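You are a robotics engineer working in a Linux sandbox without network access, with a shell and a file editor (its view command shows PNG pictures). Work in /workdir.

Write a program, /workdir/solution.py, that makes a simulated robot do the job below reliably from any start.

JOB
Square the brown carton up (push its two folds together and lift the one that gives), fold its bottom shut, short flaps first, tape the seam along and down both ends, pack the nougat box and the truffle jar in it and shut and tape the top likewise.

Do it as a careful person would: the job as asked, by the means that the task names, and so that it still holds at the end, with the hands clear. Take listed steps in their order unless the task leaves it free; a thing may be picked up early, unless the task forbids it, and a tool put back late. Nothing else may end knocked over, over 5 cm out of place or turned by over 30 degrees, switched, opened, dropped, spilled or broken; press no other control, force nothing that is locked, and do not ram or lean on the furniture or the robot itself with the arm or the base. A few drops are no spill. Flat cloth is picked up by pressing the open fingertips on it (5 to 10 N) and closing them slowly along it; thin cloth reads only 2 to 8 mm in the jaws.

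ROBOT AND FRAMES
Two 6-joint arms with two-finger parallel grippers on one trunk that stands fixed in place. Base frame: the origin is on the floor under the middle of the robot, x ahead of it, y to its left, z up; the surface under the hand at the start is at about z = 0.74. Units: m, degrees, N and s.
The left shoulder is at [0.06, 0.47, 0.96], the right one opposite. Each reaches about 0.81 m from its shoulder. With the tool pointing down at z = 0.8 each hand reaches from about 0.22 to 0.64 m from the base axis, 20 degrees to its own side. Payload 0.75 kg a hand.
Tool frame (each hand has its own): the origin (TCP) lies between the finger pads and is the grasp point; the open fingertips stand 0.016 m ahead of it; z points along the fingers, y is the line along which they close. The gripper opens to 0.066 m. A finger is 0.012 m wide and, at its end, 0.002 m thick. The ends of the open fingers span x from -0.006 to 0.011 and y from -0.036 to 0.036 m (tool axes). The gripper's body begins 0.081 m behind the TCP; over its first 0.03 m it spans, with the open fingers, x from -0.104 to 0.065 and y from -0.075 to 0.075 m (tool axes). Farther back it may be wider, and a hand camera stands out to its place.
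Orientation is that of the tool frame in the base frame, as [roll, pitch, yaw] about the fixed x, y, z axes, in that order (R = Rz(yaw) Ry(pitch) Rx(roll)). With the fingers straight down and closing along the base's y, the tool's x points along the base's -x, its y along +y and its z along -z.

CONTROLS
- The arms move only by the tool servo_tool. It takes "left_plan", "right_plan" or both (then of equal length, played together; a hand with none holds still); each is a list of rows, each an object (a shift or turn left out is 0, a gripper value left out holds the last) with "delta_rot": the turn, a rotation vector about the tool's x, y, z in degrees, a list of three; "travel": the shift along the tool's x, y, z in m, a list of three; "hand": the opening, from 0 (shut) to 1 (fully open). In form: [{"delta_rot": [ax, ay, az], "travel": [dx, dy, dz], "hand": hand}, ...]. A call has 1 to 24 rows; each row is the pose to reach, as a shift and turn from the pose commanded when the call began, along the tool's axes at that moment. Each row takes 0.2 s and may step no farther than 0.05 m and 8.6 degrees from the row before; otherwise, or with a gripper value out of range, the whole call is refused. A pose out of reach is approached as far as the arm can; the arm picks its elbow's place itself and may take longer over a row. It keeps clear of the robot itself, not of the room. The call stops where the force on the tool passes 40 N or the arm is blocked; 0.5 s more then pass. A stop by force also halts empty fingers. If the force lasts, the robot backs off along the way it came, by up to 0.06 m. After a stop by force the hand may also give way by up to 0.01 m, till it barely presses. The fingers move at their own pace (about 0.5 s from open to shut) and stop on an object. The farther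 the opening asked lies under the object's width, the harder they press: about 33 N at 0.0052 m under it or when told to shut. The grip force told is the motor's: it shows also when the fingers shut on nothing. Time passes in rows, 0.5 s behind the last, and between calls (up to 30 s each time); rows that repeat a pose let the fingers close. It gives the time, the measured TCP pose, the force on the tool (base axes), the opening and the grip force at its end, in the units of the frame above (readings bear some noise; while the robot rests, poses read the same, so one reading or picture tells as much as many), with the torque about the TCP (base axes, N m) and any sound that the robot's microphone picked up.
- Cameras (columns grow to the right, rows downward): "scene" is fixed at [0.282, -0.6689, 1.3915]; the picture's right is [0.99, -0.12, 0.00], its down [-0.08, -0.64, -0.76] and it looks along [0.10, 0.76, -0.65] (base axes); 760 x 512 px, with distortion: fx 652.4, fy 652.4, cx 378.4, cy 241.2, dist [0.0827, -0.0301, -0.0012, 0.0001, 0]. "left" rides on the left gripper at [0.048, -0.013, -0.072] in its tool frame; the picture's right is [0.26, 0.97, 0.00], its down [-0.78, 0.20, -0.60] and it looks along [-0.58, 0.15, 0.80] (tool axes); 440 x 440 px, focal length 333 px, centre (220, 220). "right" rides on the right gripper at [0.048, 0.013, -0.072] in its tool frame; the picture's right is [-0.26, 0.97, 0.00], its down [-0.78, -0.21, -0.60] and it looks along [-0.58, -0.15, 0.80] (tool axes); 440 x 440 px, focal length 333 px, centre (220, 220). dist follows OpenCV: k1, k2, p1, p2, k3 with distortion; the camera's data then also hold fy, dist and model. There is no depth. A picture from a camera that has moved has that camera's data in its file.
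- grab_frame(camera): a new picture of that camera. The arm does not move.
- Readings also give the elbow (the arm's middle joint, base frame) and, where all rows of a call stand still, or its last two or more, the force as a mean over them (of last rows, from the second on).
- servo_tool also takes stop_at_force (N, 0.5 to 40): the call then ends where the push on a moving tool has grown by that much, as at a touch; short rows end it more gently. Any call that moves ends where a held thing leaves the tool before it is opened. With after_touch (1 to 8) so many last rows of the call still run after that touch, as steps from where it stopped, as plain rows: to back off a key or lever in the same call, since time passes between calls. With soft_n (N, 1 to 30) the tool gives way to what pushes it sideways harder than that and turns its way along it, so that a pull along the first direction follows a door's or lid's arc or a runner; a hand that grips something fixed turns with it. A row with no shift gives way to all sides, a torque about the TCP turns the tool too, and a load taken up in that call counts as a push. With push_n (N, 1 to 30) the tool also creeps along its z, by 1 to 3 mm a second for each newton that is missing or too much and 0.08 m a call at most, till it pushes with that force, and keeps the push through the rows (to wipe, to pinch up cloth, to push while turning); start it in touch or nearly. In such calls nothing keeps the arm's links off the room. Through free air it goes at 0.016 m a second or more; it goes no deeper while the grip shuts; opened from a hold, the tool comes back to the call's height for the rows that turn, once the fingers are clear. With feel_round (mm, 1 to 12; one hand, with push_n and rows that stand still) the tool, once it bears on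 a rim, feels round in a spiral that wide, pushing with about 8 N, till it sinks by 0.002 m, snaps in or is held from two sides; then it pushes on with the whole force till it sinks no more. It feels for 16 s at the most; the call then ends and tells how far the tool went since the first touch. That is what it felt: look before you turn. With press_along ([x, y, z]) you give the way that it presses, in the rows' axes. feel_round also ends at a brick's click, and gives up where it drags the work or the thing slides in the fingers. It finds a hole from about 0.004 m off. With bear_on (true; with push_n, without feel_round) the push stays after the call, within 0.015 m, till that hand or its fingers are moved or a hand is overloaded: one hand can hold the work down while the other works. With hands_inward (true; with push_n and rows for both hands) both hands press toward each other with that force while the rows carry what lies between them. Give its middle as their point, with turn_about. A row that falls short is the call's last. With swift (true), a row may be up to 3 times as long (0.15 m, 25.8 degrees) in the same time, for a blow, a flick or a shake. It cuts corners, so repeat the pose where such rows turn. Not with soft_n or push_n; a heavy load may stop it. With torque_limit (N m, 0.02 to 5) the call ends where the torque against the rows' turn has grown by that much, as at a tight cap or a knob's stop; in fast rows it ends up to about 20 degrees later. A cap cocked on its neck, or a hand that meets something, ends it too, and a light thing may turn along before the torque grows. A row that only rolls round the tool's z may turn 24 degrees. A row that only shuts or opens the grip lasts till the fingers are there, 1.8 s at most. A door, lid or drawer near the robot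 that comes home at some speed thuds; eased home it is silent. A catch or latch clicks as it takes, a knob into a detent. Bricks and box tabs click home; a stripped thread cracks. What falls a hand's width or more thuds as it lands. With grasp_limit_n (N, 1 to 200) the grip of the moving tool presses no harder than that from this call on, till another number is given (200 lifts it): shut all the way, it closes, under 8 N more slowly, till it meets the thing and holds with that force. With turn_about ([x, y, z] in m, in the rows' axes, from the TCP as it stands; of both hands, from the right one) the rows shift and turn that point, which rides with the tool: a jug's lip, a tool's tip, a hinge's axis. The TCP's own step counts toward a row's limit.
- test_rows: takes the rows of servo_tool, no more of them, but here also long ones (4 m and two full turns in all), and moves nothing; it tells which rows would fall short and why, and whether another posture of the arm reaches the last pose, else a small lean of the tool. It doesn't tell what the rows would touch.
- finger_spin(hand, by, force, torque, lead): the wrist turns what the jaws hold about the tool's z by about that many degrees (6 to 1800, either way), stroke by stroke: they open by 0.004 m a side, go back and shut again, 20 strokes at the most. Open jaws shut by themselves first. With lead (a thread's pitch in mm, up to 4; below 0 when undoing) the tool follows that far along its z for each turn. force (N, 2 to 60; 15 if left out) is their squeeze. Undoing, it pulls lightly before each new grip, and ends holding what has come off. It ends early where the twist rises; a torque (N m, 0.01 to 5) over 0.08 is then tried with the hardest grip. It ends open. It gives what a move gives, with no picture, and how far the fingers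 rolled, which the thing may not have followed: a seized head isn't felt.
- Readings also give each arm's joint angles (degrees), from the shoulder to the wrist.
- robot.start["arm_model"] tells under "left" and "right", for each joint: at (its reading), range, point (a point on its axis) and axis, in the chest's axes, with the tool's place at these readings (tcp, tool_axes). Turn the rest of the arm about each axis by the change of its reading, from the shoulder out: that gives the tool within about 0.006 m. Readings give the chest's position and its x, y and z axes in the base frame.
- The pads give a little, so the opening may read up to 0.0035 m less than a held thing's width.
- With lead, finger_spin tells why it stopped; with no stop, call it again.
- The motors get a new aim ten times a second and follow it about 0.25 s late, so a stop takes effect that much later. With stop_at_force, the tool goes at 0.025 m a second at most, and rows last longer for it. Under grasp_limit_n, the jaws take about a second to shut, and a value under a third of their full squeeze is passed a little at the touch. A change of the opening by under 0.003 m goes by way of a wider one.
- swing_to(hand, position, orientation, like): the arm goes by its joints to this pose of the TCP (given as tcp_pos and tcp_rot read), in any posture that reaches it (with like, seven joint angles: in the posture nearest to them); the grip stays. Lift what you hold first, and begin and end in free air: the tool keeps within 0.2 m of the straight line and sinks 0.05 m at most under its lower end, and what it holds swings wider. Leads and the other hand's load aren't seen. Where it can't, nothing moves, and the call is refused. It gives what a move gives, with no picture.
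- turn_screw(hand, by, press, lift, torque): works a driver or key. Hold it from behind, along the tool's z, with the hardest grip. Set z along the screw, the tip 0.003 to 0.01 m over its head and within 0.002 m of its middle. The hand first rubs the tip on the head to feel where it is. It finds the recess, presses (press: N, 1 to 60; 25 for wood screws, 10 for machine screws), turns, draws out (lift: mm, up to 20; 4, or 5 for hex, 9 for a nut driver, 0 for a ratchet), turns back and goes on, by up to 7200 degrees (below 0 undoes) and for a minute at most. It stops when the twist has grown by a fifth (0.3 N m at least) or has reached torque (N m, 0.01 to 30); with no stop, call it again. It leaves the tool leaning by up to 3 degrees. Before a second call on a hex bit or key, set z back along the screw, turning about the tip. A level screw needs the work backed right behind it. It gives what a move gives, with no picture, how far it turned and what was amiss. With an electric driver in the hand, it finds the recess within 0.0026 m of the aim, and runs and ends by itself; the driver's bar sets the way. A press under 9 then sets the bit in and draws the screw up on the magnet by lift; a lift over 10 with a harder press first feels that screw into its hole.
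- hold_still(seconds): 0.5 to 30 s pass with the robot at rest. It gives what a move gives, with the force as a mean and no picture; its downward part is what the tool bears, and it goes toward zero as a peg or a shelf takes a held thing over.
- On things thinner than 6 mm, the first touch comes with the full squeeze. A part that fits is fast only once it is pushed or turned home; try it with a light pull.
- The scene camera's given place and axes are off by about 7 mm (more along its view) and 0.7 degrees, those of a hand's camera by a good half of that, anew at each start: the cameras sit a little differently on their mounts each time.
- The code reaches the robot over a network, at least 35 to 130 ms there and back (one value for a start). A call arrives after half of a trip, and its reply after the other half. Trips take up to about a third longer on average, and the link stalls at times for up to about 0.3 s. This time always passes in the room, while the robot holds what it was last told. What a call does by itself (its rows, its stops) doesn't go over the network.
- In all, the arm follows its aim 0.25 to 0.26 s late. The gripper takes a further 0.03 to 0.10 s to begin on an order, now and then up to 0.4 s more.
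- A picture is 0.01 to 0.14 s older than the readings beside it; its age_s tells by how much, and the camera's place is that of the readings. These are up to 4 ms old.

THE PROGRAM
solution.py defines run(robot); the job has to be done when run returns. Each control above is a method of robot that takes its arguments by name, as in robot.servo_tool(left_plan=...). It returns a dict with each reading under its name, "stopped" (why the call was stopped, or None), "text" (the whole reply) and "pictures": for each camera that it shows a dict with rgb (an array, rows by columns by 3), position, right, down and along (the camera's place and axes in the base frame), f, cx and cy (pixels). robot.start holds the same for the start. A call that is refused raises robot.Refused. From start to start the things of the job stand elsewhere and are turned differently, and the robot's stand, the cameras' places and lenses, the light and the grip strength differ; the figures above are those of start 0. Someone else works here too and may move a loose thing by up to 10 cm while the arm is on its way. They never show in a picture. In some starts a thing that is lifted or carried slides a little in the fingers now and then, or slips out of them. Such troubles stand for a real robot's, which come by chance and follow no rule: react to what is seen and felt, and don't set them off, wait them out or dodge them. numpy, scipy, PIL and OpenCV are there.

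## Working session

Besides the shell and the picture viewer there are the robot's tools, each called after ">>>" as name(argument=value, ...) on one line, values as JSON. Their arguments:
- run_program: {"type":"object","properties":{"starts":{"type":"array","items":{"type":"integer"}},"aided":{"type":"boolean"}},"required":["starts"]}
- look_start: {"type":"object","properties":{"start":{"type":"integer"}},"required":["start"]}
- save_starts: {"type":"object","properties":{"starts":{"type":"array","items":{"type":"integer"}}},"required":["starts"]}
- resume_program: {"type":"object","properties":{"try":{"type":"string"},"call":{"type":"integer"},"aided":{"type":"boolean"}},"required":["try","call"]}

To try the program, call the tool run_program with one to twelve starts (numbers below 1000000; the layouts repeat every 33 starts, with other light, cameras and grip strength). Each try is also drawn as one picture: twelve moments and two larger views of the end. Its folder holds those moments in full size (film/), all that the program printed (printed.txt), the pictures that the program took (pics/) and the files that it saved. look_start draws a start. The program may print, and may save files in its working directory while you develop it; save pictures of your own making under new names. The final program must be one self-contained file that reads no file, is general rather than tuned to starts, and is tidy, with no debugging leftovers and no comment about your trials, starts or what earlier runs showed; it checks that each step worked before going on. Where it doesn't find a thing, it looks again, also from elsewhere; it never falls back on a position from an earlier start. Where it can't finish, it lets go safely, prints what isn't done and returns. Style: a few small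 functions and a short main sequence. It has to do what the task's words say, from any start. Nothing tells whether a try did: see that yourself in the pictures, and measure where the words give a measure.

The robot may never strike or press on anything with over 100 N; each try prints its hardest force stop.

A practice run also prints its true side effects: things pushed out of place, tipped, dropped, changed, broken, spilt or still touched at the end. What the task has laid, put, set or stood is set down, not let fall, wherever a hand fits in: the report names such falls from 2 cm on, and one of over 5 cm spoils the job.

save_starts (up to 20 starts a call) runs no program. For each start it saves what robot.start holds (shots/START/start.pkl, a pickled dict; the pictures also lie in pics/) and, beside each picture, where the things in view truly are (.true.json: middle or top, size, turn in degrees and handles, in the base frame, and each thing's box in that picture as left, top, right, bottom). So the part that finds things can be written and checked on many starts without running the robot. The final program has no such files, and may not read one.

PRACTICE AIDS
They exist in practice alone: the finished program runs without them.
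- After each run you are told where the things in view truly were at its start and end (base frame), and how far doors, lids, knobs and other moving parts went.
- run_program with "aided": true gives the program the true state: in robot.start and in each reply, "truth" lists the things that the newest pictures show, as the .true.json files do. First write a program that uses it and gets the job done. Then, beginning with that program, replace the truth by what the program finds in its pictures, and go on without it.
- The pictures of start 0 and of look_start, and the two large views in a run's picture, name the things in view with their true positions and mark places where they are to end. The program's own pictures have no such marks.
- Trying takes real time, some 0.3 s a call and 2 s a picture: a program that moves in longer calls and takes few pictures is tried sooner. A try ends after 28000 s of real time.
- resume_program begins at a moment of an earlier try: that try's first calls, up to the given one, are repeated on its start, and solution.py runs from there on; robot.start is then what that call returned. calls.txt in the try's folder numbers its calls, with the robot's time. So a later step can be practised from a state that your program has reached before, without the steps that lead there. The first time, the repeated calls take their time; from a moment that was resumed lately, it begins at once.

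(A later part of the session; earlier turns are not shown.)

```bash
cd /workdir && cat part/1_geometry.py part/2_arm.py part/3_vision.py part/4_shapes.py
```

```text
"""Square a flat carton up, tape its bottom, pack it and tape its top.

The hand cameras find every thing by fitting a solid model to its coloured outline. The flat
carton also serves to calibrate both arms. Forces come from aiming the soft joints past a contact.
Lengths are in m, angles in degrees and forces in N.
"""
from collections import namedtuple
from functools import partial
from itertools import islice, product

import cv2
import numpy as np
from scipy.spatial.transform import Rotation

X, Y, Z = np.eye(3)
TABLE = 0.74


class Trouble(Exception):
    """A step did not work."""


# ---------------------------------------------------------------- geometry

def unit(v):
    return np.asarray(v, float) / np.linalg.norm(v)


def sin(degrees):
    return np.sin(np.radians(degrees))


def cos(degrees):
    return np.cos(np.radians(degrees))


def wrap(angle, period=360):
    return (angle + period / 2) % period - period / 2


def heading(v):
    return np.degrees(np.arctan2(v[1], v[0]))


def rot(axis, degrees=1):
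    return cv2.Rodrigues(np.radians(degrees) * np.asarray(axis, float))[0]


def turn_of(R):
    return Rotation.from_matrix(R[:3, :3]).as_rotvec(degrees=True)


def axes(z, x):
    """The rotation with this z axis whose x axis is nearest to x."""
    y = unit(np.cross(z, x))
    return np.column_stack([np.cross(y, unit(z)), y, unit(z)])


def lean(out, tilt):
    """Fingers down, the hand leaning toward a level direction, its camera on that side."""
    return axes(-cos(tilt) * Z - sin(tilt) * out, cos(tilt) * out - sin(tilt) * Z)


def pose(position, R=np.eye(3)):
    T = np.eye(4)
    T[:3, :3], T[:3, 3] = R, position
    return T


def at(T, point):
    return np.asarray(point) @ T[:3, :3].T + T[:3, 3]


def moved(T, shift):
    return pose(T[:3, 3] + shift, T[:3, :3])


def placing(point, place, R):
    """The pose with this rotation that brings one of its own points to a place."""
    return pose(place - R @ point, R)


def blend(A, B, share):
    turn = turn_of(A[:3, :3].T @ B[:3, :3])
    return pose(A[:3, 3] + share * (B - A)[:3, 3], A[:3, :3] @ rot(turn, share))


def apart(A, B):
    """Distance and angle between two poses."""
    return np.linalg.norm([(B - A)[:3, 3], turn_of(A[:3, :3].T @ B[:3, :3])], axis=1)


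def between(poses, step=(0.02, 5)):
    """Poses at most one step apart along the straight pieces through these."""
    dense = [poses[0]]
    for A, B in zip(poses, poses[1:]):
        dense += [blend(A, B, s) for s in np.linspace(0, 1, 2 + int(max(apart(A, B) / step)))[1:]]
    return dense


# ---------------------------------------------------------------- arms

UPPER_ARM, FOREARM, WRIST_TO_TCP = np.array([0.06, 0, 0.3]), 0.3, 0.1997
USEFUL_RANGE = np.array([[-175, 175], [-104, 70], [18, 178], [-175, 175], [6, 126], [-175, 175]])
GIVE = np.degrees(1 / np.array([70, 250, 220, 55, 100, 15]))  # degrees per N m from outside
SAG = np.array([0, 0.131, 0.102, 0.6, 0.36, 2.5])  # degrees per N m of the arm's own weight
DRY_FRICTION = np.array([0.1, 0.278, 0.047, 0.2, 0.2, 0.19])  # degrees of lag
LOAD_FRICTION = np.array([0, 0.06, 0.092, 0, 0, 0])  # degrees of lag per N m
FINGERTIP, OPEN = 0.016 * Z, 0.066
MOUNTS = {"left": pose([0.0484, -0.0128, -0.0727], rot([-31.16, -23.965, 72.425])),
          "right": pose([0.0484, 0.0128, -0.0727], rot([-25.675, -33.36, 100.79]))}
# Balls (x, y, z, radius) that fill the hand behind the fingers, in the tool frame.
HAND = np.array([[0, -0.055, -0.095, 0.025], [0, 0.055, -0.095, 0.025], [0.05, 0, -0.09, 0.022],
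                 [-0.075, 0, -0.11, 0.033], [0, 0, -0.13, 0.045], [0, 0, -0.2, 0.045]])


class Arm:
    """One arm's kinematics, calibration and softness."""

    def __init__(self, name, side):
        self.name, self.side = name, side
        self.shoulder = np.array([0.06, 0.47 * side, 0.96])
        self.home = pose([0.3, 0.46 * side, 1.04], lean(-X, 0))
        self.offsets = np.zeros(6)  # true minus motor joint angles
        self.mount = MOUNTS[name]  # the camera in the tool frame
        self.contact = FINGERTIP  # where pushes act, in the tool frame
        self.hold(None)
        self.opening = self.gap = OPEN  # asked and measured
        self.read = self.aim = self.goal = None  # poses: by the motors, commanded, wanted
        self.push = self.lead = self.lag = self.posture = self.table_colour = None

    def hold(self, thing, weight=0, balls=((0, 0, 0, 0),)):
        """Note what the hand holds: its weight and balls that fill it, the heavy one first."""
        self.held, self.weight, self.load = thing, weight, np.array(balls)

    def chain(self, q):
        """The tool pose, and a point and the axis of each joint."""
        frames = [rot(Z, q[0])]
        for axis, angle in zip((Y, Y, Z, Y, Z), q[1:]):
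            frames.append(frames[-1] @ rot(axis, angle))
        elbow = self.shoulder + frames[1] @ UPPER_ARM
        wrist = elbow + FOREARM * frames[2][:, 2]
        points = np.array([self.shoulder, self.shoulder, elbow, wrist, wrist, wrist])
        hinges = np.array([R[:, i] for R, i in zip(frames, (2, 1, 1, 2, 1, 2))])
        return pose(wrist + WRIST_TO_TCP * frames[5][:, 2], frames[5]), points, hinges

    def joints(self, T):
        """Joint angles for a tool pose, elbow up; out of reach, those of the stretched arm."""
        wrist = at(T, -WRIST_TO_TCP * Z) - self.shoulder
        a, b, d = np.linalg.norm(UPPER_ARM), FOREARM, np.linalg.norm(wrist)
        corners = np.array([a * a + d * d - b * b, b * b + d * d - a * a]) / [2 * a * d, 2 * b * d]
        upper, fore = np.degrees(np.arccos(np.clip(corners, -1, 1)))
        tilt = heading([wrist[2], np.hypot(*wrist[:2])])
        shoulder = tilt - upper - heading(UPPER_ARM[::-2])
        M = (rot(Z, heading(wrist)) @ rot(Y, tilt + fore)).T @ T[:3, :3]
        return np.array([heading(wrist), shoulder, tilt + fore - shoulder, heading(M[:, 2]),
                         heading([M[2, 2], np.hypot(*M[:2, 2])]), heading(M[2] * [-1, 1, 0])])

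    def ease(self, poses):
        """The least room that any joint has left along a path; below 0 it cannot be followed."""
        q = np.array([self.joints(T) for T in between(poses)]) - self.offsets
        if len(q) > 1 and np.abs(np.diff(q, axis=0)).max() > 45:
            return -100
        return min((q - USEFUL_RANGE[:, 0]).min(), (USEFUL_RANGE[:, 1] - q).min())

    def tool(self):
        """Where the tool truly is."""
        return self.chain(self.joints(self.read) + self.offsets)[0]

    def balls(self, T):
        """Balls that fill the two fingertips, the rest of the hand, its load and the forearm."""
        elbow, wrist = self.chain(self.joints(T))[1][2:4]
        fingers = [[0.002, side * (self.opening / 2 + out), z, radius]
                   for out, z, radius in ((0.002, 0.01, 0.007), (0.012, -0.035, 0.018))
                   for side in (-1, 1)]
        balls = np.vstack([fingers, HAND, self.load])
        balls[:, :3] = at(T, balls[:, :3])
        return np.vstack([balls, np.linspace(np.r_[elbow, 0.04], np.r_[wrist, 0.04], 6)])

    def facing(self, target, R, distance):
        """The tool pose that shows a point between and above the fingers."""
        return placing(at(self.mount, distance * unit([0, -0.17, 1])), target, R)

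    def aim_for(self, T, push):
        """The next pose to command, so that the tool comes to T and pushes with this force."""
        q = self.joints(T)
        _, points, hinges = self.chain(q)

        def torque(point, force, count=6):
            return np.cross(hinges, point - points) @ force * (np.arange(6) < count)

        elbow, wrist = points[2:4]
        own = (torque(0.3 * self.shoulder + 0.7 * elbow, -7.8 * Z, 2)
               + torque(0.4 * elbow + 0.6 * wrist, -7.4 * Z, 3)
               + torque(at(T, -0.125 * Z), -8.8 * Z) + torque(at(T, [-0.07, 0, -0.12]), -1.2 * Z))
        outer = -torque(at(T, self.load[0, :3]), self.weight * Z) - torque(at(T, self.contact), push)
        lead = q - GIVE * outer
        self.lead, self.lag = lead, np.clip(self.lag + (lead - self.lead) / 0.1, -1, 1)
        self.goal, self.push = T, push
        friction = self.lag * (DRY_FRICTION + LOAD_FRICTION * np.abs(own + outer))
        return self.chain(lead - SAG * own + friction - self.offsets)[0]


# ---------------------------------------------------------------- vision

BLUE, GREY, WALL, CARD, FLOOR, TAPE, YELLOW, RED, GREEN, DARK, GLOSSY = range(11)
TINTS = [(BLUE, 0, 0), (GREY, 0.14, 0.17), (WALL, 0.19, 0.27), (CARD, 0.3, 0.39),
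         (CARD, 0.35, 0.47), (FLOOR, 0.45, 0.29), (TAPE, 0.48, 0.62), (TAPE, 0.47, 0.9),
         (YELLOW, 0.2, 0.54), (YELLOW, 0.15, 0.42), (RED, 0.75, 0.17), (RED, 1.1, 0.25),
         (GREEN, 0.05, 0.8)]  # log(red / green) and log(green / blue), taken from the table's
ALIKE = np.eye(11, dtype=bool)  # for each colour, the classes in which it may show
ALIKE[CARD, TAPE] = ALIKE[GLOSSY, [TAPE, CARD, FLOOR]] = True

# A block or a round post: its frame maps the cube from -1 to 1 onto it.
Part = namedtuple("Part", "frame colour round", defaults=[False])
# The model of a thing: its parts as a function of its state (x, y, heading and more), how far
# each number of the state may vary, and the turn after which the thing looks the same.
Shape = namedtuple("Shape", "name parts spread period")


def table_colour(pictures):
    """The logarithm of the table's colour: the bluest large area that these pictures show."""
    logs = np.log(np.concatenate([cv2.blur(rgb, (4, 4))[::4, ::4] for rgb in pictures]) + 4.0)
    logs = logs[logs.mean(2) > np.percentile(logs.mean(2), 75) - 0.55]
    warmth = logs[:, 0] - logs[:, 2]
    return np.median(logs[warmth < np.percentile(warmth, 10) + 0.15], axis=0)


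def colours_of(rgb, table):
    logs = np.log(cv2.GaussianBlur(rgb, (0, 0), 0.8) + 4.0) - table
    tints = np.array(TINTS)
    gaps = np.linalg.norm(-np.diff(logs)[:, :, None] - tints[:, 1:], axis=3)
    colours = tints[gaps.argmin(2), 0].astype(np.uint8)
    dim = np.where(np.isin(colours, (GREY, WALL)), -0.3, -1.0)
    colours[logs.max(2) < dim] = DARK
    for u, v in map(np.transpose, patches(~np.isin(colours, (BLUE, DARK)))):
        if np.mean(colours[v, u] == RED) > 0.45 and np.mean(colours[v, u] == TAPE) < 0.03:
            colours[v, u] = RED  # the print on a red thing counts as red
    return colours


class View:
    """A hand camera's picture, with the colour class of each pixel."""

    def __init__(self, arm, picture):
        self.arm, self.motors = arm, arm.joints(arm.read)
        self.rgb = np.float32(picture["rgb"])
        self.colours = colours_of(self.rgb, arm.table_colour)
        self.focal, self.centre = picture["f"], np.array([picture["cx"], picture["cy"]]) - 0.5
        self.place()

    def place(self):
        """Work out, by the arm's present calibration, where the picture was taken."""
        self.tool = self.arm.chain(self.motors + self.arm.offsets)[0]
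        self.camera = self.tool @ self.arm.mount

    def pixels(self, points):
        local = (points - self.camera[:3, 3]) @ self.camera[:3, :3]
        return self.focal * local[..., :2] / np.maximum(local[..., 2:], 0.01) + self.centre

    def rays(self, pixels):
        return (pixels - self.centre) / self.focal @ self.camera[:3, :2].T + self.camera[:3, 2]

    def on_level(self, pixels, height):
        rays, eye = self.rays(pixels), self.camera[:3, 3]
        return eye + rays * (height - eye[2]) / np.minimum(rays[..., 2:], -0.01)

    def colour(self, pixels):
        u, v = np.moveaxis(np.rint(pixels).astype(int) + 1, -1, 0)
        framed = np.pad(self.colours, 1, constant_values=DARK)
        return framed[v.clip(0, len(framed) - 1), u.clip(0, len(framed.T) - 1)]

    def cast(self, parts, pixels):
        """Depth and colour of the nearest part behind each pixel; colour -1 where there is none."""
        depth, colour = np.full(len(pixels), np.inf), np.full(len(pixels), -1)
        for part in parts:
            inverse = np.linalg.inv(part.frame)
            eye, ray = at(inverse, self.camera[:3, 3]), self.rays(pixels) @ inverse[:3, :3].T + 1e-9
            near, far = np.sort([(-1 - eye) / ray, (1 - eye) / ray], axis=0)
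            near, far = near.max(1), far.min(1)
            if part.round:
                a, b = (ray[:, :2] ** 2).sum(1), ray[:, :2] @ eye[:2]
                root = np.sqrt(np.maximum(b * b - a * (eye[:2] @ eye[:2] - 1), 0))
                near, far = np.maximum(near, (-b - root) / a), np.minimum(far, (root - b) / a)
            hit = (0 < near) & (near < far) & (near < depth)
            depth[hit], colour[hit] = near[hit], part.colour
        return depth, colour


def rim(part, eye):
    """Points on a part's edges and the edges' directions there, in its own frame."""
    steps = np.linspace(-0.9, 0.9, 10)
    if part.round:
        ring = np.array([[cos(a), sin(a), 0] for a in range(0, 360, 10)])
        eye = at(np.linalg.inv(part.frame), eye) * [1, 1, 0]
        graze = np.degrees(np.arccos(min(1, 1 / np.linalg.norm(eye))))
        pairs = [(p + end * Z, np.cross(Z, p)) for p in ring for end in (-1, 1)]
        pairs += [(rot(Z, a) @ unit(eye) + s * Z, Z) for a in (-graze, graze) for s in steps]
    else:
        pairs = [(np.roll([s, a, b], i), np.roll(X, i))
                 for i in range(3) if np.linalg.norm(part.frame[:3, i]) > 0.004
                 for s, a, b in product(steps, (-1, 1), (-1, 1))]
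    return np.array(pairs).swapaxes(0, 1)


def outline(view, parts):
    """Where the model's colour should end in a view: part, point on it, pixel, outward normal."""
    rims = [rim(part, view.camera[:3, 3]) for part in parts]
    index = np.repeat(np.arange(len(parts)), [len(r[0]) for r in rims])
    local, along = np.concatenate(rims, axis=1)
    points = on_parts(parts, index, local)
    pixels = view.pixels(points)
    normal = (view.pixels(on_parts(parts, index, local + 0.01 * along)) - pixels)[:, ::-1] * [1, -1]
    normal /= np.linalg.norm(normal, axis=1)[:, None] + 1e-9
    own = np.array([part.colour for part in parts])[index]
    same = [view.cast(parts, pixels + step * normal)[1] == own for step in (-4, -0.3, 0.3, 4)]
    normal[same[2]] *= -1
    depth = (points - view.camera[:3, 3]) @ view.camera[:3, 2]
    seen = (depth > 0.02) & (view.cast(parts, pixels)[0] > depth - 0.003)
    keep = seen & (same[0] == same[1]) & (same[1] != same[2]) & (same[2] == same[3])
    return index[keep], local[keep], pixels[keep], normal[keep]


def on_parts(parts, index, local):
    frames = np.array([part.frame for part in parts])[index]
    return np.einsum("nij,nj->ni", frames[:, :3, :3], local) + frames[:, :3, 3]


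def match(view, parts, reach):
    """The outline, each pixel moved by up to reach onto the edge that the picture shows."""
    index, local, pixels, normal = outline(view, parts)
    steps = np.arange(-reach - 4, reach + 5)
    colours = view.colour(pixels[:, None] + steps[:, None] * normal[:, None])
    inside = ALIKE[np.array([part.colour for part in parts])[index, None], colours]
    outside = ~inside & (colours != DARK)
    edges = inside[:, 1:-7] & inside[:, 2:-6] & inside[:, 3:-5] & ~inside[:, 4:-4]
    edges &= outside[:, 7:-1] & outside[:, 8:]
    nearest = np.where(edges, np.abs(steps[4:-4]), np.inf).argmin(1)
    keep = edges.any(1)
    pixels = pixels + (steps[4:-4][nearest, None] - 0.5) * normal
    index, local, pixels, normal = index[keep], local[keep], pixels[keep], normal[keep]
    if keep.any():
        line = np.float32(pixels[:, None] + np.linspace(-3, 3, 13)[:, None] * normal[:, None])
        rgb = cv2.remap(view.rgb, line[..., 0], line[..., 1], cv2.INTER_LINEAR)
        rgb -= rgb[:, -1:]
        share = (rgb * rgb[:, :1]).sum(2) / ((rgb[:, :1] ** 2).sum(2) + 1)
        pixels = pixels + (share.clip(0, 1).sum(1)[:, None] - 6.5) / 2 * normal
    return index, local, pixels, normal


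def misfit(view, parts, matches):
    index, local, pixels, normal = matches
    return ((view.pixels(on_parts(parts, index, local)) - pixels) * normal).sum(1)


def solve(residuals, x, noise, rounds):
    """Least squares that heeds outliers little; each unknown is expected within 1 of 0."""
    for _ in range(rounds):
        r = residuals(x)
        slopes = np.array([(residuals(x + 1e-3 * e) - r) / 1e-3 for e in np.eye(len(x))])
        weighted = slopes / (max(noise, 2 * np.median(np.abs(np.r_[r, 0]))) ** 2 + r ** 2)
        x = x - np.linalg.solve(weighted @ slopes.T + np.eye(len(x)), weighted @ r + x)
    return x


def fit(views, shape, guess, reaches=(24, 12, 6, 3)):
    """The state near a guess in which the shape's outline lies best on the pictures' edges."""
    spread = np.array(shape.spread, float)
    free = np.diag(spread)[spread > 0]
    change = np.zeros(len(free))
    for reach in reaches:
        matches = [match(view, shape.parts(guess + change @ free), reach) for view in views]

        def residuals(trial):
            parts = shape.parts(guess + trial @ free)
            return np.concatenate([misfit(v, parts, m) for v, m in zip(views, matches)])

        change = solve(residuals, change, reach / 4, 2)
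    return guess + change @ free


def agreement(views, parts):
    """How well the parts' area and that of their colours overlap in the pictures, from 0 to 1."""
    both = either = 0
    for view in views:
        grid = np.mgrid[1:len(view.colours.T):3, 1:len(view.colours):3].T
        shown = view.colour(grid)
        hues = [part.colour for part in parts if part.colour != DARK]
        model = np.isin(view.cast(parts, grid.reshape(-1, 2))[1].reshape(shown.shape), hues)
        near = cv2.dilate(np.uint8(model), np.ones((13, 13))) > 0
        alike = ALIKE[hues].any(0)[shown]
        both += (model & alike).sum()
        missed = model & ~alike & (shown != DARK)
        either += (near & alike).sum() + np.where(shown == BLUE, 1, 0.5)[missed].sum()
    return both / (either + 3)


def patches(mask):
    """The pixels of each of a mask's patches, the largest first."""
    mask = cv2.morphologyEx(np.uint8(mask), cv2.MORPH_OPEN, np.ones((3, 3)))
    _, labels, stats, _ = cv2.connectedComponentsWithStats(mask)
    areas = stats[1:, cv2.CC_STAT_AREA]
    return [np.argwhere(labels == i + 1)[:, ::-1] for i in np.argsort(-areas) if areas[i] > 200]


def locate(views, shape, guess, others=()):
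    """A thing's state and its agreement; failing the guess, each patch of its colour is tried."""
    def score(state, views=views):
        parts = shape.parts(state)
        x, y, z = middle_of(parts)
        possible = 0.15 < x < 0.8 and abs(y) < 0.8 and np.all(distances([[x, y, z]], others) > 0.015)
        return possible and agreement(views, parts)

    def onto(view, patch, turn):
        parts = shape.parts(np.r_[0, 0, guess[2] + turn, guess[3:]])
        middle = middle_of(parts[:1] if parts[0].round else parts)
        spot = view.on_level(patch.mean(0), middle[2]) - middle
        trial = np.r_[spot[:2], guess[2] + turn, guess[3:]]
        return score(trial, [view]), list(trial)

    state = fit(views, shape, guess)
    if score(state) < 0.91:
        turns, colour = range(-shape.period // 2, shape.period // 2, 20), shape.parts(guess)[0].colour
        trials = sorted(max(onto(view, patch, turn) for turn in turns)
                        for view in views for patch in patches(view.colours == colour)[:3])
        rivals = [fit(views, shape, fit(views, shape, np.array(trial), (60, 40)))
                  for merit, trial in trials[-3:] if merit]
        state = max([state] + rivals, key=lambda trial: score(trial) + 0.03 * (trial is state))
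    return state, score(state)


# ---------------------------------------------------------------- the things

LENGTH, WIDTH, FLAP, BOARD = 0.2, 0.14, 0.071, 0.003
ROLL, CORNER, LOWER, UPPER = 3, 4, 5, 6  # places in the carton's state; four flaps from UPPER on
# middle, direction along it, outward normal, half length and half height, in the carton's frame
Wall = namedtuple("Wall", "middle along out length height")


def block(T, centre, half, colour=DARK, round=False):
    return Part(T @ pose(centre, np.diag(half)), colour, round)


def distances(points, parts):
    """How far each point is from the nearest of the parts."""
    nearest = np.inf
    for part in parts:
        local = np.abs(at(np.linalg.inv(part.frame), points))
        if part.round:
            local[:, 0], local[:, 1] = np.hypot(local[:, 0], local[:, 1]), 0
        beyond = np.maximum(local - 1, 0) * np.linalg.norm(part.frame[:3, :3], axis=0)
        nearest = np.minimum(nearest, np.linalg.norm(beyond, axis=1))
    return nearest


def middle_of(parts):
    return np.mean([part.frame[:3, 3] for part in parts], axis=0)


def on_table(state, height=0, R=np.eye(3)):
    return pose([state[0], state[1], TABLE + height], rot(Z, state[2]) @ R)


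def walls(corner):
    """The four walls at this corner angle, a long one first. The carton's x is along its seam."""
    across = WIDTH / 2 * rot(Z, corner) @ X
    posts = [a * LENGTH / 2 * X + b * across for a, b in ((-1, -1), (1, -1), (1, 1), (-1, 1))]
    result = []
    for a, b, height in zip(posts, posts[1:] + posts[:1], (0.0505, 0.047) * 2):
        along = unit(b - a)
        out = along[[1, 0, 2]] * [1, -1, 0]
        result.append(Wall((a + b + BOARD * out) / 2, along, out, (b - a) @ along / 2, height))
    return result


def panels(T, corner, lower=0, upper=(0, 0, 0, 0)):
    """The carton's walls and flaps. A flap's angle is 0 when straight and 90 when shut."""
    parts = []
    for wall, fold in zip(walls(corner), upper):
        W = T @ pose(wall.middle, np.column_stack([wall.along, -wall.out, Z]))
        parts.append(block(W, 0, [wall.length, BOARD / 2, wall.height], CARD))
        for end, angle in ((1, fold), (-1, lower)):
            hinge = W @ pose(end * wall.height * Z, rot(X, -end * angle))
            half = [wall.length - BOARD, BOARD / 2, FLAP / 2]
            parts.append(block(hinge, end * FLAP / 2 * Z, half, CARD))
    return parts


def flat_parts(state):
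    """The state ends with a tilt and a rise that take up an uncalibrated camera's error."""
    return panels(on_table(state, 0.006 + state[5], rot([*state[3:5], 0]) @ rot(X, 90)), 2.4)


def carton_pose(state, pitch=0):
    """The carton's middle and axes as it rests on the table."""
    R = rot(Y, pitch) @ rot(X, state[ROLL])
    heights = [part.frame[2] for part in
               panels(pose(0, R), state[CORNER], state[LOWER], state[UPPER:].clip(0))]
    return on_table(state, max(np.abs(row[:3]).sum() - row[3] for row in heights), R)


def carton_parts(state):
    return panels(carton_pose(state), state[CORNER], state[LOWER], state[UPPER:])


def nougat_parts(state):
    """The state ends with the height of what it stands on."""
    return [block(on_table(state, state[3]), 0.017 * Z, [0.065, 0.025, 0.017], RED)]


def jar_parts(state):
    """The state ends with the height of what it stands on."""
    T = on_table(state, state[3])
    return [block(T, 0.066 * Z, [0.0235, 0.0235, 0.006], YELLOW, True),
            block(T, 0.027 * Z, [0.026, 0.026, 0.027], DARK, True)]


def gun_parts(T, tape=GLOSSY):
    """Hub, roll, handle, roller and the tape to it. The origin is in the roller; x is forward."""
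    return [block(T, [-0.104, 0.06, 0], [0.038, 0.038, 0.025], RED, True),
            block(T, [-0.104, 0.06, 0], [0.055, 0.055, 0.024], tape, True),
            block(T, [-0.2285, 0.034, 0], [0.066, 0.0105, 0.0135], RED),
            block(T, 0, [0.012, 0.012, 0.024], tape, True),
            block(T @ pose([-0.0335, 0.0415, 0], rot(Z, -63.5)), 0, [0.048, 0.0005, 0.024], tape)]


FLAT = Shape("flat carton", flat_parts, (0.03, 0.03, 10, 0, 0, 0), 180)
CARTON = Shape("carton", carton_parts, (0.03, 0.03, 10, 0, 4, 0, 8, 8, 8, 8), 180)
NOUGAT = Shape("nougat box", nougat_parts, (0.03, 0.03, 10, 0), 180)
JAR = Shape("truffle jar", jar_parts, (0.03, 0.03, 0, 0), 20)
GUN = Shape("tape gun", lambda state: gun_parts(on_table(state, 0.029)), (0.03, 0.03, 10), 360)
```

```bash
cd /workdir && cat part/5_motion.py part/6_seeing.py
```

```text
# ---------------------------------------------------------------- motion

class Rig:
    """Both arms, their cameras and what is known of the table."""

    def __init__(self, robot):
        self.robot, self.heard = robot, ""
        self.arms = self.left, self.right = Arm("left", 1), Arm("right", -1)
        self.dice = np.random.default_rng(0)
        self.things = {}  # shape: last known state, of all that no hand holds
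        self.furniture = [block(pose(0), [0.5, 0, TABLE - 0.5], [1, 1, 0.5]),
                          block(pose(0), [0, 0, 0.5], [0.195, 1, 0.335])]
        self.furniture += [block(pose(arm.shoulder), 0, [0.07, 0.07, 0.15]) for arm in self.arms]
        self.overview = []  # the first pictures of the table
        self.site = self.gun_home = None  # where the carton is worked on; where the gun lay
        self.note(robot.start)
        self.relax()

    def note(self, reply):
        for arm in self.arms:
            R = Rotation.from_euler("xyz", reply[f"{arm.name}_tcp_rot"], degrees=True).as_matrix()
            arm.read = pose(reply[f"{arm.name}_tcp_pos"], R)
            arm.gap = reply[f"{arm.name}_finger_gap"]
            arm.posture = reply[f"{arm.name}_joint angles"]
        self.heard += str(reply.get("heard", ""))

    def relax(self):
        """Command both hands to stay where they are, without any push."""
        for arm in self.arms:
            arm.lead, arm.lag = arm.joints(arm.tool()), np.zeros(6)
            arm.aim = arm.aim_for(arm.tool(), 0 * Z)
            angles = Rotation.from_matrix(arm.aim[:3, :3]).as_euler("xyz", degrees=True)
            self.note(self.robot.swing_to(hand=arm.name, position=arm.aim[:3, 3].tolist(),
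                                          orientation=angles.tolist(), like=arm.posture))

    def move(self, paths, speed=0.1):
        """Lead arms in step through their waypoints: poses, or pairs of a pose and a push."""
        rows = {arm: [] for arm in paths}
        for stage in zip(*paths.values()):
            legs = {arm: (arm.goal, arm.push, *(way if isinstance(way, tuple) else (way, 0 * Z)))
                    for arm, way in zip(paths, stage)}
            count = 1 + int(max(max(*apart(A, B) / [0.2 * speed, 6], np.linalg.norm(b - a) / 3)
                                for A, a, B, b in legs.values()))
            for arm, (A, a, B, b) in legs.items():
                rows[arm] += [arm.aim_for(blend(A, B, share), a + share * (b - a))
                              for share in np.linspace(0, 1, count + 1)[1:]]
        while any(rows.values()):
            self.send({arm: aims[:24] for arm, aims in rows.items()})
            rows = {arm: aims[24:] for arm, aims in rows.items()}

    def sweep(self, ways, *stages, speed=0.05):
        """Move through the waypoints that a function gives while its arguments pass these stages."""
        for first, last in zip(stages, stages[1:]):
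            points = [ways(*values) for values in np.linspace(first, last, 7)[1:]]
            self.move({arm: [point[arm] for point in points] for arm in points[0]}, speed)

    def send(self, rows):
        plans = {}
        for arm, aims in rows.items():
            plans[f"{arm.name}_plan"] = [
                {"travel": step[:3, 3].tolist(), "delta_rot": turn_of(step).tolist(),
                 "hand": arm.opening / OPEN} for step in np.linalg.inv(arm.aim) @ aims]
            arm.aim = aims[-1]
        reply = self.robot.servo_tool(**plans)
        self.note(reply)
        trouble = reply["stopped"] or "out of reach" in reply["text"] and "a move fell short"
        for arm in self.arms:
            if arm.held and arm.gap < 0.005:
                shape, state, grip = arm.held
                arm.hold(None)
                self.things[shape] = np.r_[(arm.tool() @ np.linalg.inv(grip))[:2, 3], state[2:]]
                trouble = f"the {shape.name} slipped out of the fingers"
        if trouble:
            self.relax()
            raise Trouble(trouble)

    def grip(self, arms, opening):
        for arm in arms:
            arm.opening = opening
        self.send({arm: [arm.aim] for arm in arms})

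    def wait(self, seconds=0.5):
        self.note(self.robot.hold_still(seconds=seconds))

    def look(self, arms):
        self.wait()
        pictures = [self.robot.grab_frame(camera=arm.name)["pictures"][arm.name] for arm in arms]
        for arm, picture in zip(arms, pictures):
            if arm.table_colour is None:
                first = self.robot.start["pictures"][arm.name]
                arm.table_colour = table_colour([first["rgb"], picture["rgb"]])
        return [View(arm, picture) for arm, picture in zip(arms, pictures)]

    def other(self, arm):
        return self.right if arm is self.left else self.left

    def parts(self, but=None):
        return [part for shape, state in self.things.items() if shape != but
                for part in shape.parts(state)]

    def room(self, arm, poses, tips=True):
        """For each pose, how far the arm stays from the furniture, the things and the other arm."""
        other = self.other(arm)
        own, others = np.vstack([arm.balls(T) for T in poses]), other.balls(other.goal)
        to_other = np.linalg.norm(own[:, None, :3] - others[:, :3], axis=2) - others[:, 3]
        gaps = np.minimum(to_other.min(1), distances(own[:, :3], self.furniture + self.parts()))
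        return (gaps - own[:, 3]).reshape(len(poses), -1)[:, 0 if tips else 2:].min(1)

    def travel(self, arm, goal):
        """Bring a hand to a pose through free air, on a curve that strays as little as it can."""
        first, last = arm.joints(arm.goal), arm.joints(goal)
        shares = np.linspace(0, 1, 4 + int(np.abs(last - first).max() / 5))
        at_first, at_last = self.room(arm, [arm.goal, goal]) - 0.003
        needed = np.minimum(at_first + 0.1 * shares, at_last + 0.1 * (1 - shares)).clip(max=0.03)
        least_ease = min(0, arm.ease([arm.goal]), arm.ease([goal])) - 0.1
        for stray in np.linspace(0, 40, 400):
            bow = np.outer(4 * shares * (1 - shares), stray * self.dice.normal(size=6))
            path = [arm.chain(q)[0] for q in first + np.outer(shares, last - first) + bow]
            clear = all(self.room(arm, path) > needed - stray / 3000)
            if clear and arm.ease(path) > least_ease:
                return self.move({arm: path[1:]}, 0.18)
        raise Trouble(f"the {arm.name} hand finds no free way")

    def choose(self, options):
        """Of pairs of an arm and a path, the one with most play in the joints and room at its ends."""
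        def merit(option):
            arm, path = option[:2]
            return min(arm.ease(path), 10 + 700 * self.room(arm, [path[0], path[-1]], False).min(), 25)

        best = max(options, key=merit)
        if best[0].ease(best[1]) < 0:
            raise Trouble("the work is out of reach")
        return best


# ---------------------------------------------------------------- finding and calibrating

def viewpoints(rig, arm, target, nearest=0.3):
    """Varied tool poses, in reach and in free air, from which the hand's camera sees a point."""
    farthest = 0.44 if rig.site is None else 0.6
    for R in Rotation.random(20000, rig.dice).as_matrix():
        T = arm.facing(target, R, nearest * rig.dice.uniform(1, 1.4))
        steep = (T @ arm.mount)[2, 2] < -0.62 and T[2, 3] > TABLE + 0.19
        if steep and 0.2 < T[0, 3] < farthest and arm.ease([T]) > 12 and rig.room(arm, [T])[0] > 0.06:
            yield T


def with_best_flaps(views, state):
    """The carton's state with each upper flap at the angle that suits the pictures best."""
    for i in range(UPPER, len(state)):
        trials = [np.r_[state[:i], angle, state[i + 1:]] for angle in (state[i], *range(-90, 91, 15))]
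        state = max(trials, key=lambda trial: agreement(views, carton_parts(trial))
                    - 0.004 * (trial[i] != state[i]))
    return state


def find(rig, shape, arms):
    """Where a thing is, seen from where these hands are or, failing that, from elsewhere."""
    guess = rig.things[shape]
    for stray in (0, 0.05, 0.1, 0.1, 0.15, None):
        views = rig.look(arms)
        state, score = locate(views, shape, guess, rig.parts(but=shape) * (shape != CARTON))
        if shape == CARTON and state[ROLL] == 0:
            state, score = locate(views, shape, with_best_flaps(views, state))
        if score > 0.8:
            rig.things[shape] = state
            return state
        for arm in arms if stray is not None else ():
            target = middle_of(shape.parts(guess)) + rot(Z, rig.dice.uniform(0, 360)) @ X * stray
            rig.travel(arm, next(viewpoints(rig, arm, target), arm.home))
    raise Trouble(f"the {shape.name} is not to be seen as it should be")


def watch(rig, shape, arms):
    """Find a thing from above and from each hand's own side."""
    target = middle_of(shape.parts(rig.things[shape]))
    for arm in arms:
        poses = [arm.facing(target, lean(unit([-back, arm.side, 0]), tilt), 0.39)
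                 for tilt, back in product((15, 25, 5), (0.2, 1, 5))]
        free = (T for T in poses if arm.ease([T]) > 5 and rig.room(arm, [T])[0] > 0.04)
        rig.travel(arm, next(free, arm.home))
    rig.grip(arms, OPEN)
    return find(rig, shape, arms)


def recheck(rig, shape, arms, play=0.012):
    """A last look before the hands close in, since someone may have moved the thing."""
    before, goal = on_table(rig.things[shape]), arms[0].goal
    now = on_table(find(rig, shape, arms))
    if any(apart(before, now) > [play, 12]) or arms[0].goal is not goal:
        raise Trouble(f"the {shape.name} is no longer where it was")


def glance(rig, arms):
    """The same for the opened carton, which fills much of the picture from near by."""
    views, before = rig.look(arms), rig.things[CARTON]
    now = fit(views, CARTON._replace(spread=(0.03, 0.03, 10, *[0] * 7)), before)
    shifted = any(apart(on_table(before), on_table(now)) > [0.012, 6])
    if shifted or agreement(views, carton_parts(now)) < 0.6:
        raise Trouble("the carton is no longer where it was")


def fingertips(views):
    """The pixels of the open fingers' near corners: the tips of what is dark in every view."""
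    dark = np.uint8(np.mean([view.colours == DARK for view in views], axis=0) > 0.7)
    fingers = sorted(patches(dark)[:2], key=lambda patch: patch[:, 0].mean())
    return np.array([patch[np.argmax(patch @ [inward, -1])]
                     for patch, inward in zip(fingers, (0.5, -0.5))])


def adjust(rig, views, states):
    """Fit both arms' joint offsets and camera mounts so that all views show the same carton."""
    matches = [match(view, flat_parts(state), 3) for view, state in zip(views, states)]
    tips = {arm: fingertips([view for view in views if view.arm is arm]) for arm in rig.arms}
    corners = np.array([[0.008, -0.0342, 0.016], [0.008, 0.0342, 0.016]])

    def residuals(x):
        rig.things[FLAT] = np.r_[states[0][:3] + x[:3] * FLAT.spread[:3], 0, 0, 0]
        for arm, own in zip(rig.arms, x[3:].reshape(2, 12)):
            arm.offsets = own[:6] * [2, 1, 1, 4, 3, 5]
            arm.mount = MOUNTS[arm.name] @ pose(0.004 * own[6:9], rot(own[9:], 0.3))
        parts, errors = flat_parts(rig.things[FLAT]), []
        for view, matched in zip(views, matches):
            view.place()
            errors += [misfit(view, parts, matched),
                       (view.pixels(at(view.tool, corners)) - tips[view.arm]).ravel() / 2]
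        return np.concatenate(errors)

    residuals(solve(residuals, np.zeros(27), 1.5, 7))


def calibrate(rig):
    """Picture the flat carton from many sides and learn each arm's errors; gives the views."""
    loose = FLAT._replace(spread=(0.03, 0.03, 10, 5, 5, 0.02))
    views, states, state = [], [], np.array([0.4, 0, -90, 0, 0, 0])
    for arm in rig.arms:
        rig.travel(arm, arm.facing(on_table(state)[:3, 3], lean(arm.side * Y, 0), 0.42))
        state = locate(rig.look([arm]), loose, state * [1, 1, 1, 0, 0, 0])[0]
        poses = list(islice(viewpoints(rig, arm, on_table(state)[:3, 3]), 12))
        while poses:
            poses.sort(key=lambda T: -np.abs(arm.joints(T) - arm.joints(arm.goal)).max())
            rig.travel(arm, poses.pop())
            view, = rig.look([arm])
            seen, score = locate([view], loose, state * [1, 1, 1, 0, 0, 0])
            if score > 0.9:
                views, states, state = views + [view], states + [seen], seen
        rig.travel(arm, arm.home)
        if sum(view.arm is arm for view in views) < 8:
            raise Trouble("the flat carton is not to be seen")
    adjust(rig, views, states)
    rig.relax()
    if min(agreement([view], flat_parts(rig.things[FLAT])) for view in views) < 0.92:
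        raise Trouble("the views of the flat carton disagree")
    return views


def slot_contrast(views, state):
    """The usual contrast where the dark slots between the flat carton's upper flaps should be."""
    across = at(on_table(state, 0.01), np.linspace([[-0.036, -0.09, 0], [-0.036, 0.09, 0]],
                                                   [[-0.024, -0.09, 0], [-0.024, 0.09, 0]], 13))
    lines = [cv2.remap(view.rgb, np.float32(view.pixels(across)), None, cv2.INTER_LINEAR)
             for view in views]
    return np.median(np.ptp(lines, axis=1))


def is_table(rig, points):
    """Which of these points the first pictures show to be bare table."""
    return sum(view.colour(view.pixels(points)) == BLUE for view in rig.overview) > 0


def survey(rig):
    """Calibrate, find the four things and choose the place to work at."""
    rig.things = {}
    for arm in rig.arms:
        rig.travel(arm, arm.home)
    rig.overview = calibrate(rig)
    flat = rig.things[FLAT]
    flat[2] += max((0, 180), key=lambda turn: slot_contrast(rig.overview, flat[:3] + turn * Z))
    for x, y in ((0.36, 0.25), (0.52, 0.3), (0.5, 0.55), (0.38, 0.55)):
        for arm in rig.arms:
            target = np.array([x, arm.side * y, TABLE]) + rig.dice.uniform(-0.02, 0.02, 3)
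            rig.travel(arm, arm.facing(target, lean(-X, 0), 0.42))
        rig.overview += rig.look(rig.arms)
    for shape in (GUN, NOUGAT, JAR):
        rig.things[shape], score = locate(rig.overview, shape, np.zeros(len(shape.spread)), rig.parts())
        if score < 0.6:
            raise Trouble(f"the {shape.name} is not to be seen")
    rig.gun_home = rig.things[GUN]
    choose_site(rig)


def choose_site(rig):
    """Work as near as the table's front edge allows, and keep off what stands at its back."""
    depths = np.arange(0.15, 0.8, 0.005)
    lines = [np.linspace([x, -0.15, TABLE], [x, 0.15, TABLE], 7) for x in depths]
    free = [all(is_table(rig, line) | (distances(line, rig.parts()) < 0.02)) for line in lines]
    bounds = np.r_[0, depths[~np.array(free)], 1]
    beyond = np.searchsorted(bounds, rig.things[FLAT][0])
    rig.site = np.array([max(0.36, bounds[beyond - 1] + 0.09), -0.02])
    rig.furniture.append(block(pose([bounds[beyond], 0, TABLE], rot(Y, 30)), 0.15 * (X + Z),
                               [0.15, 0.3, 0.17]))
```

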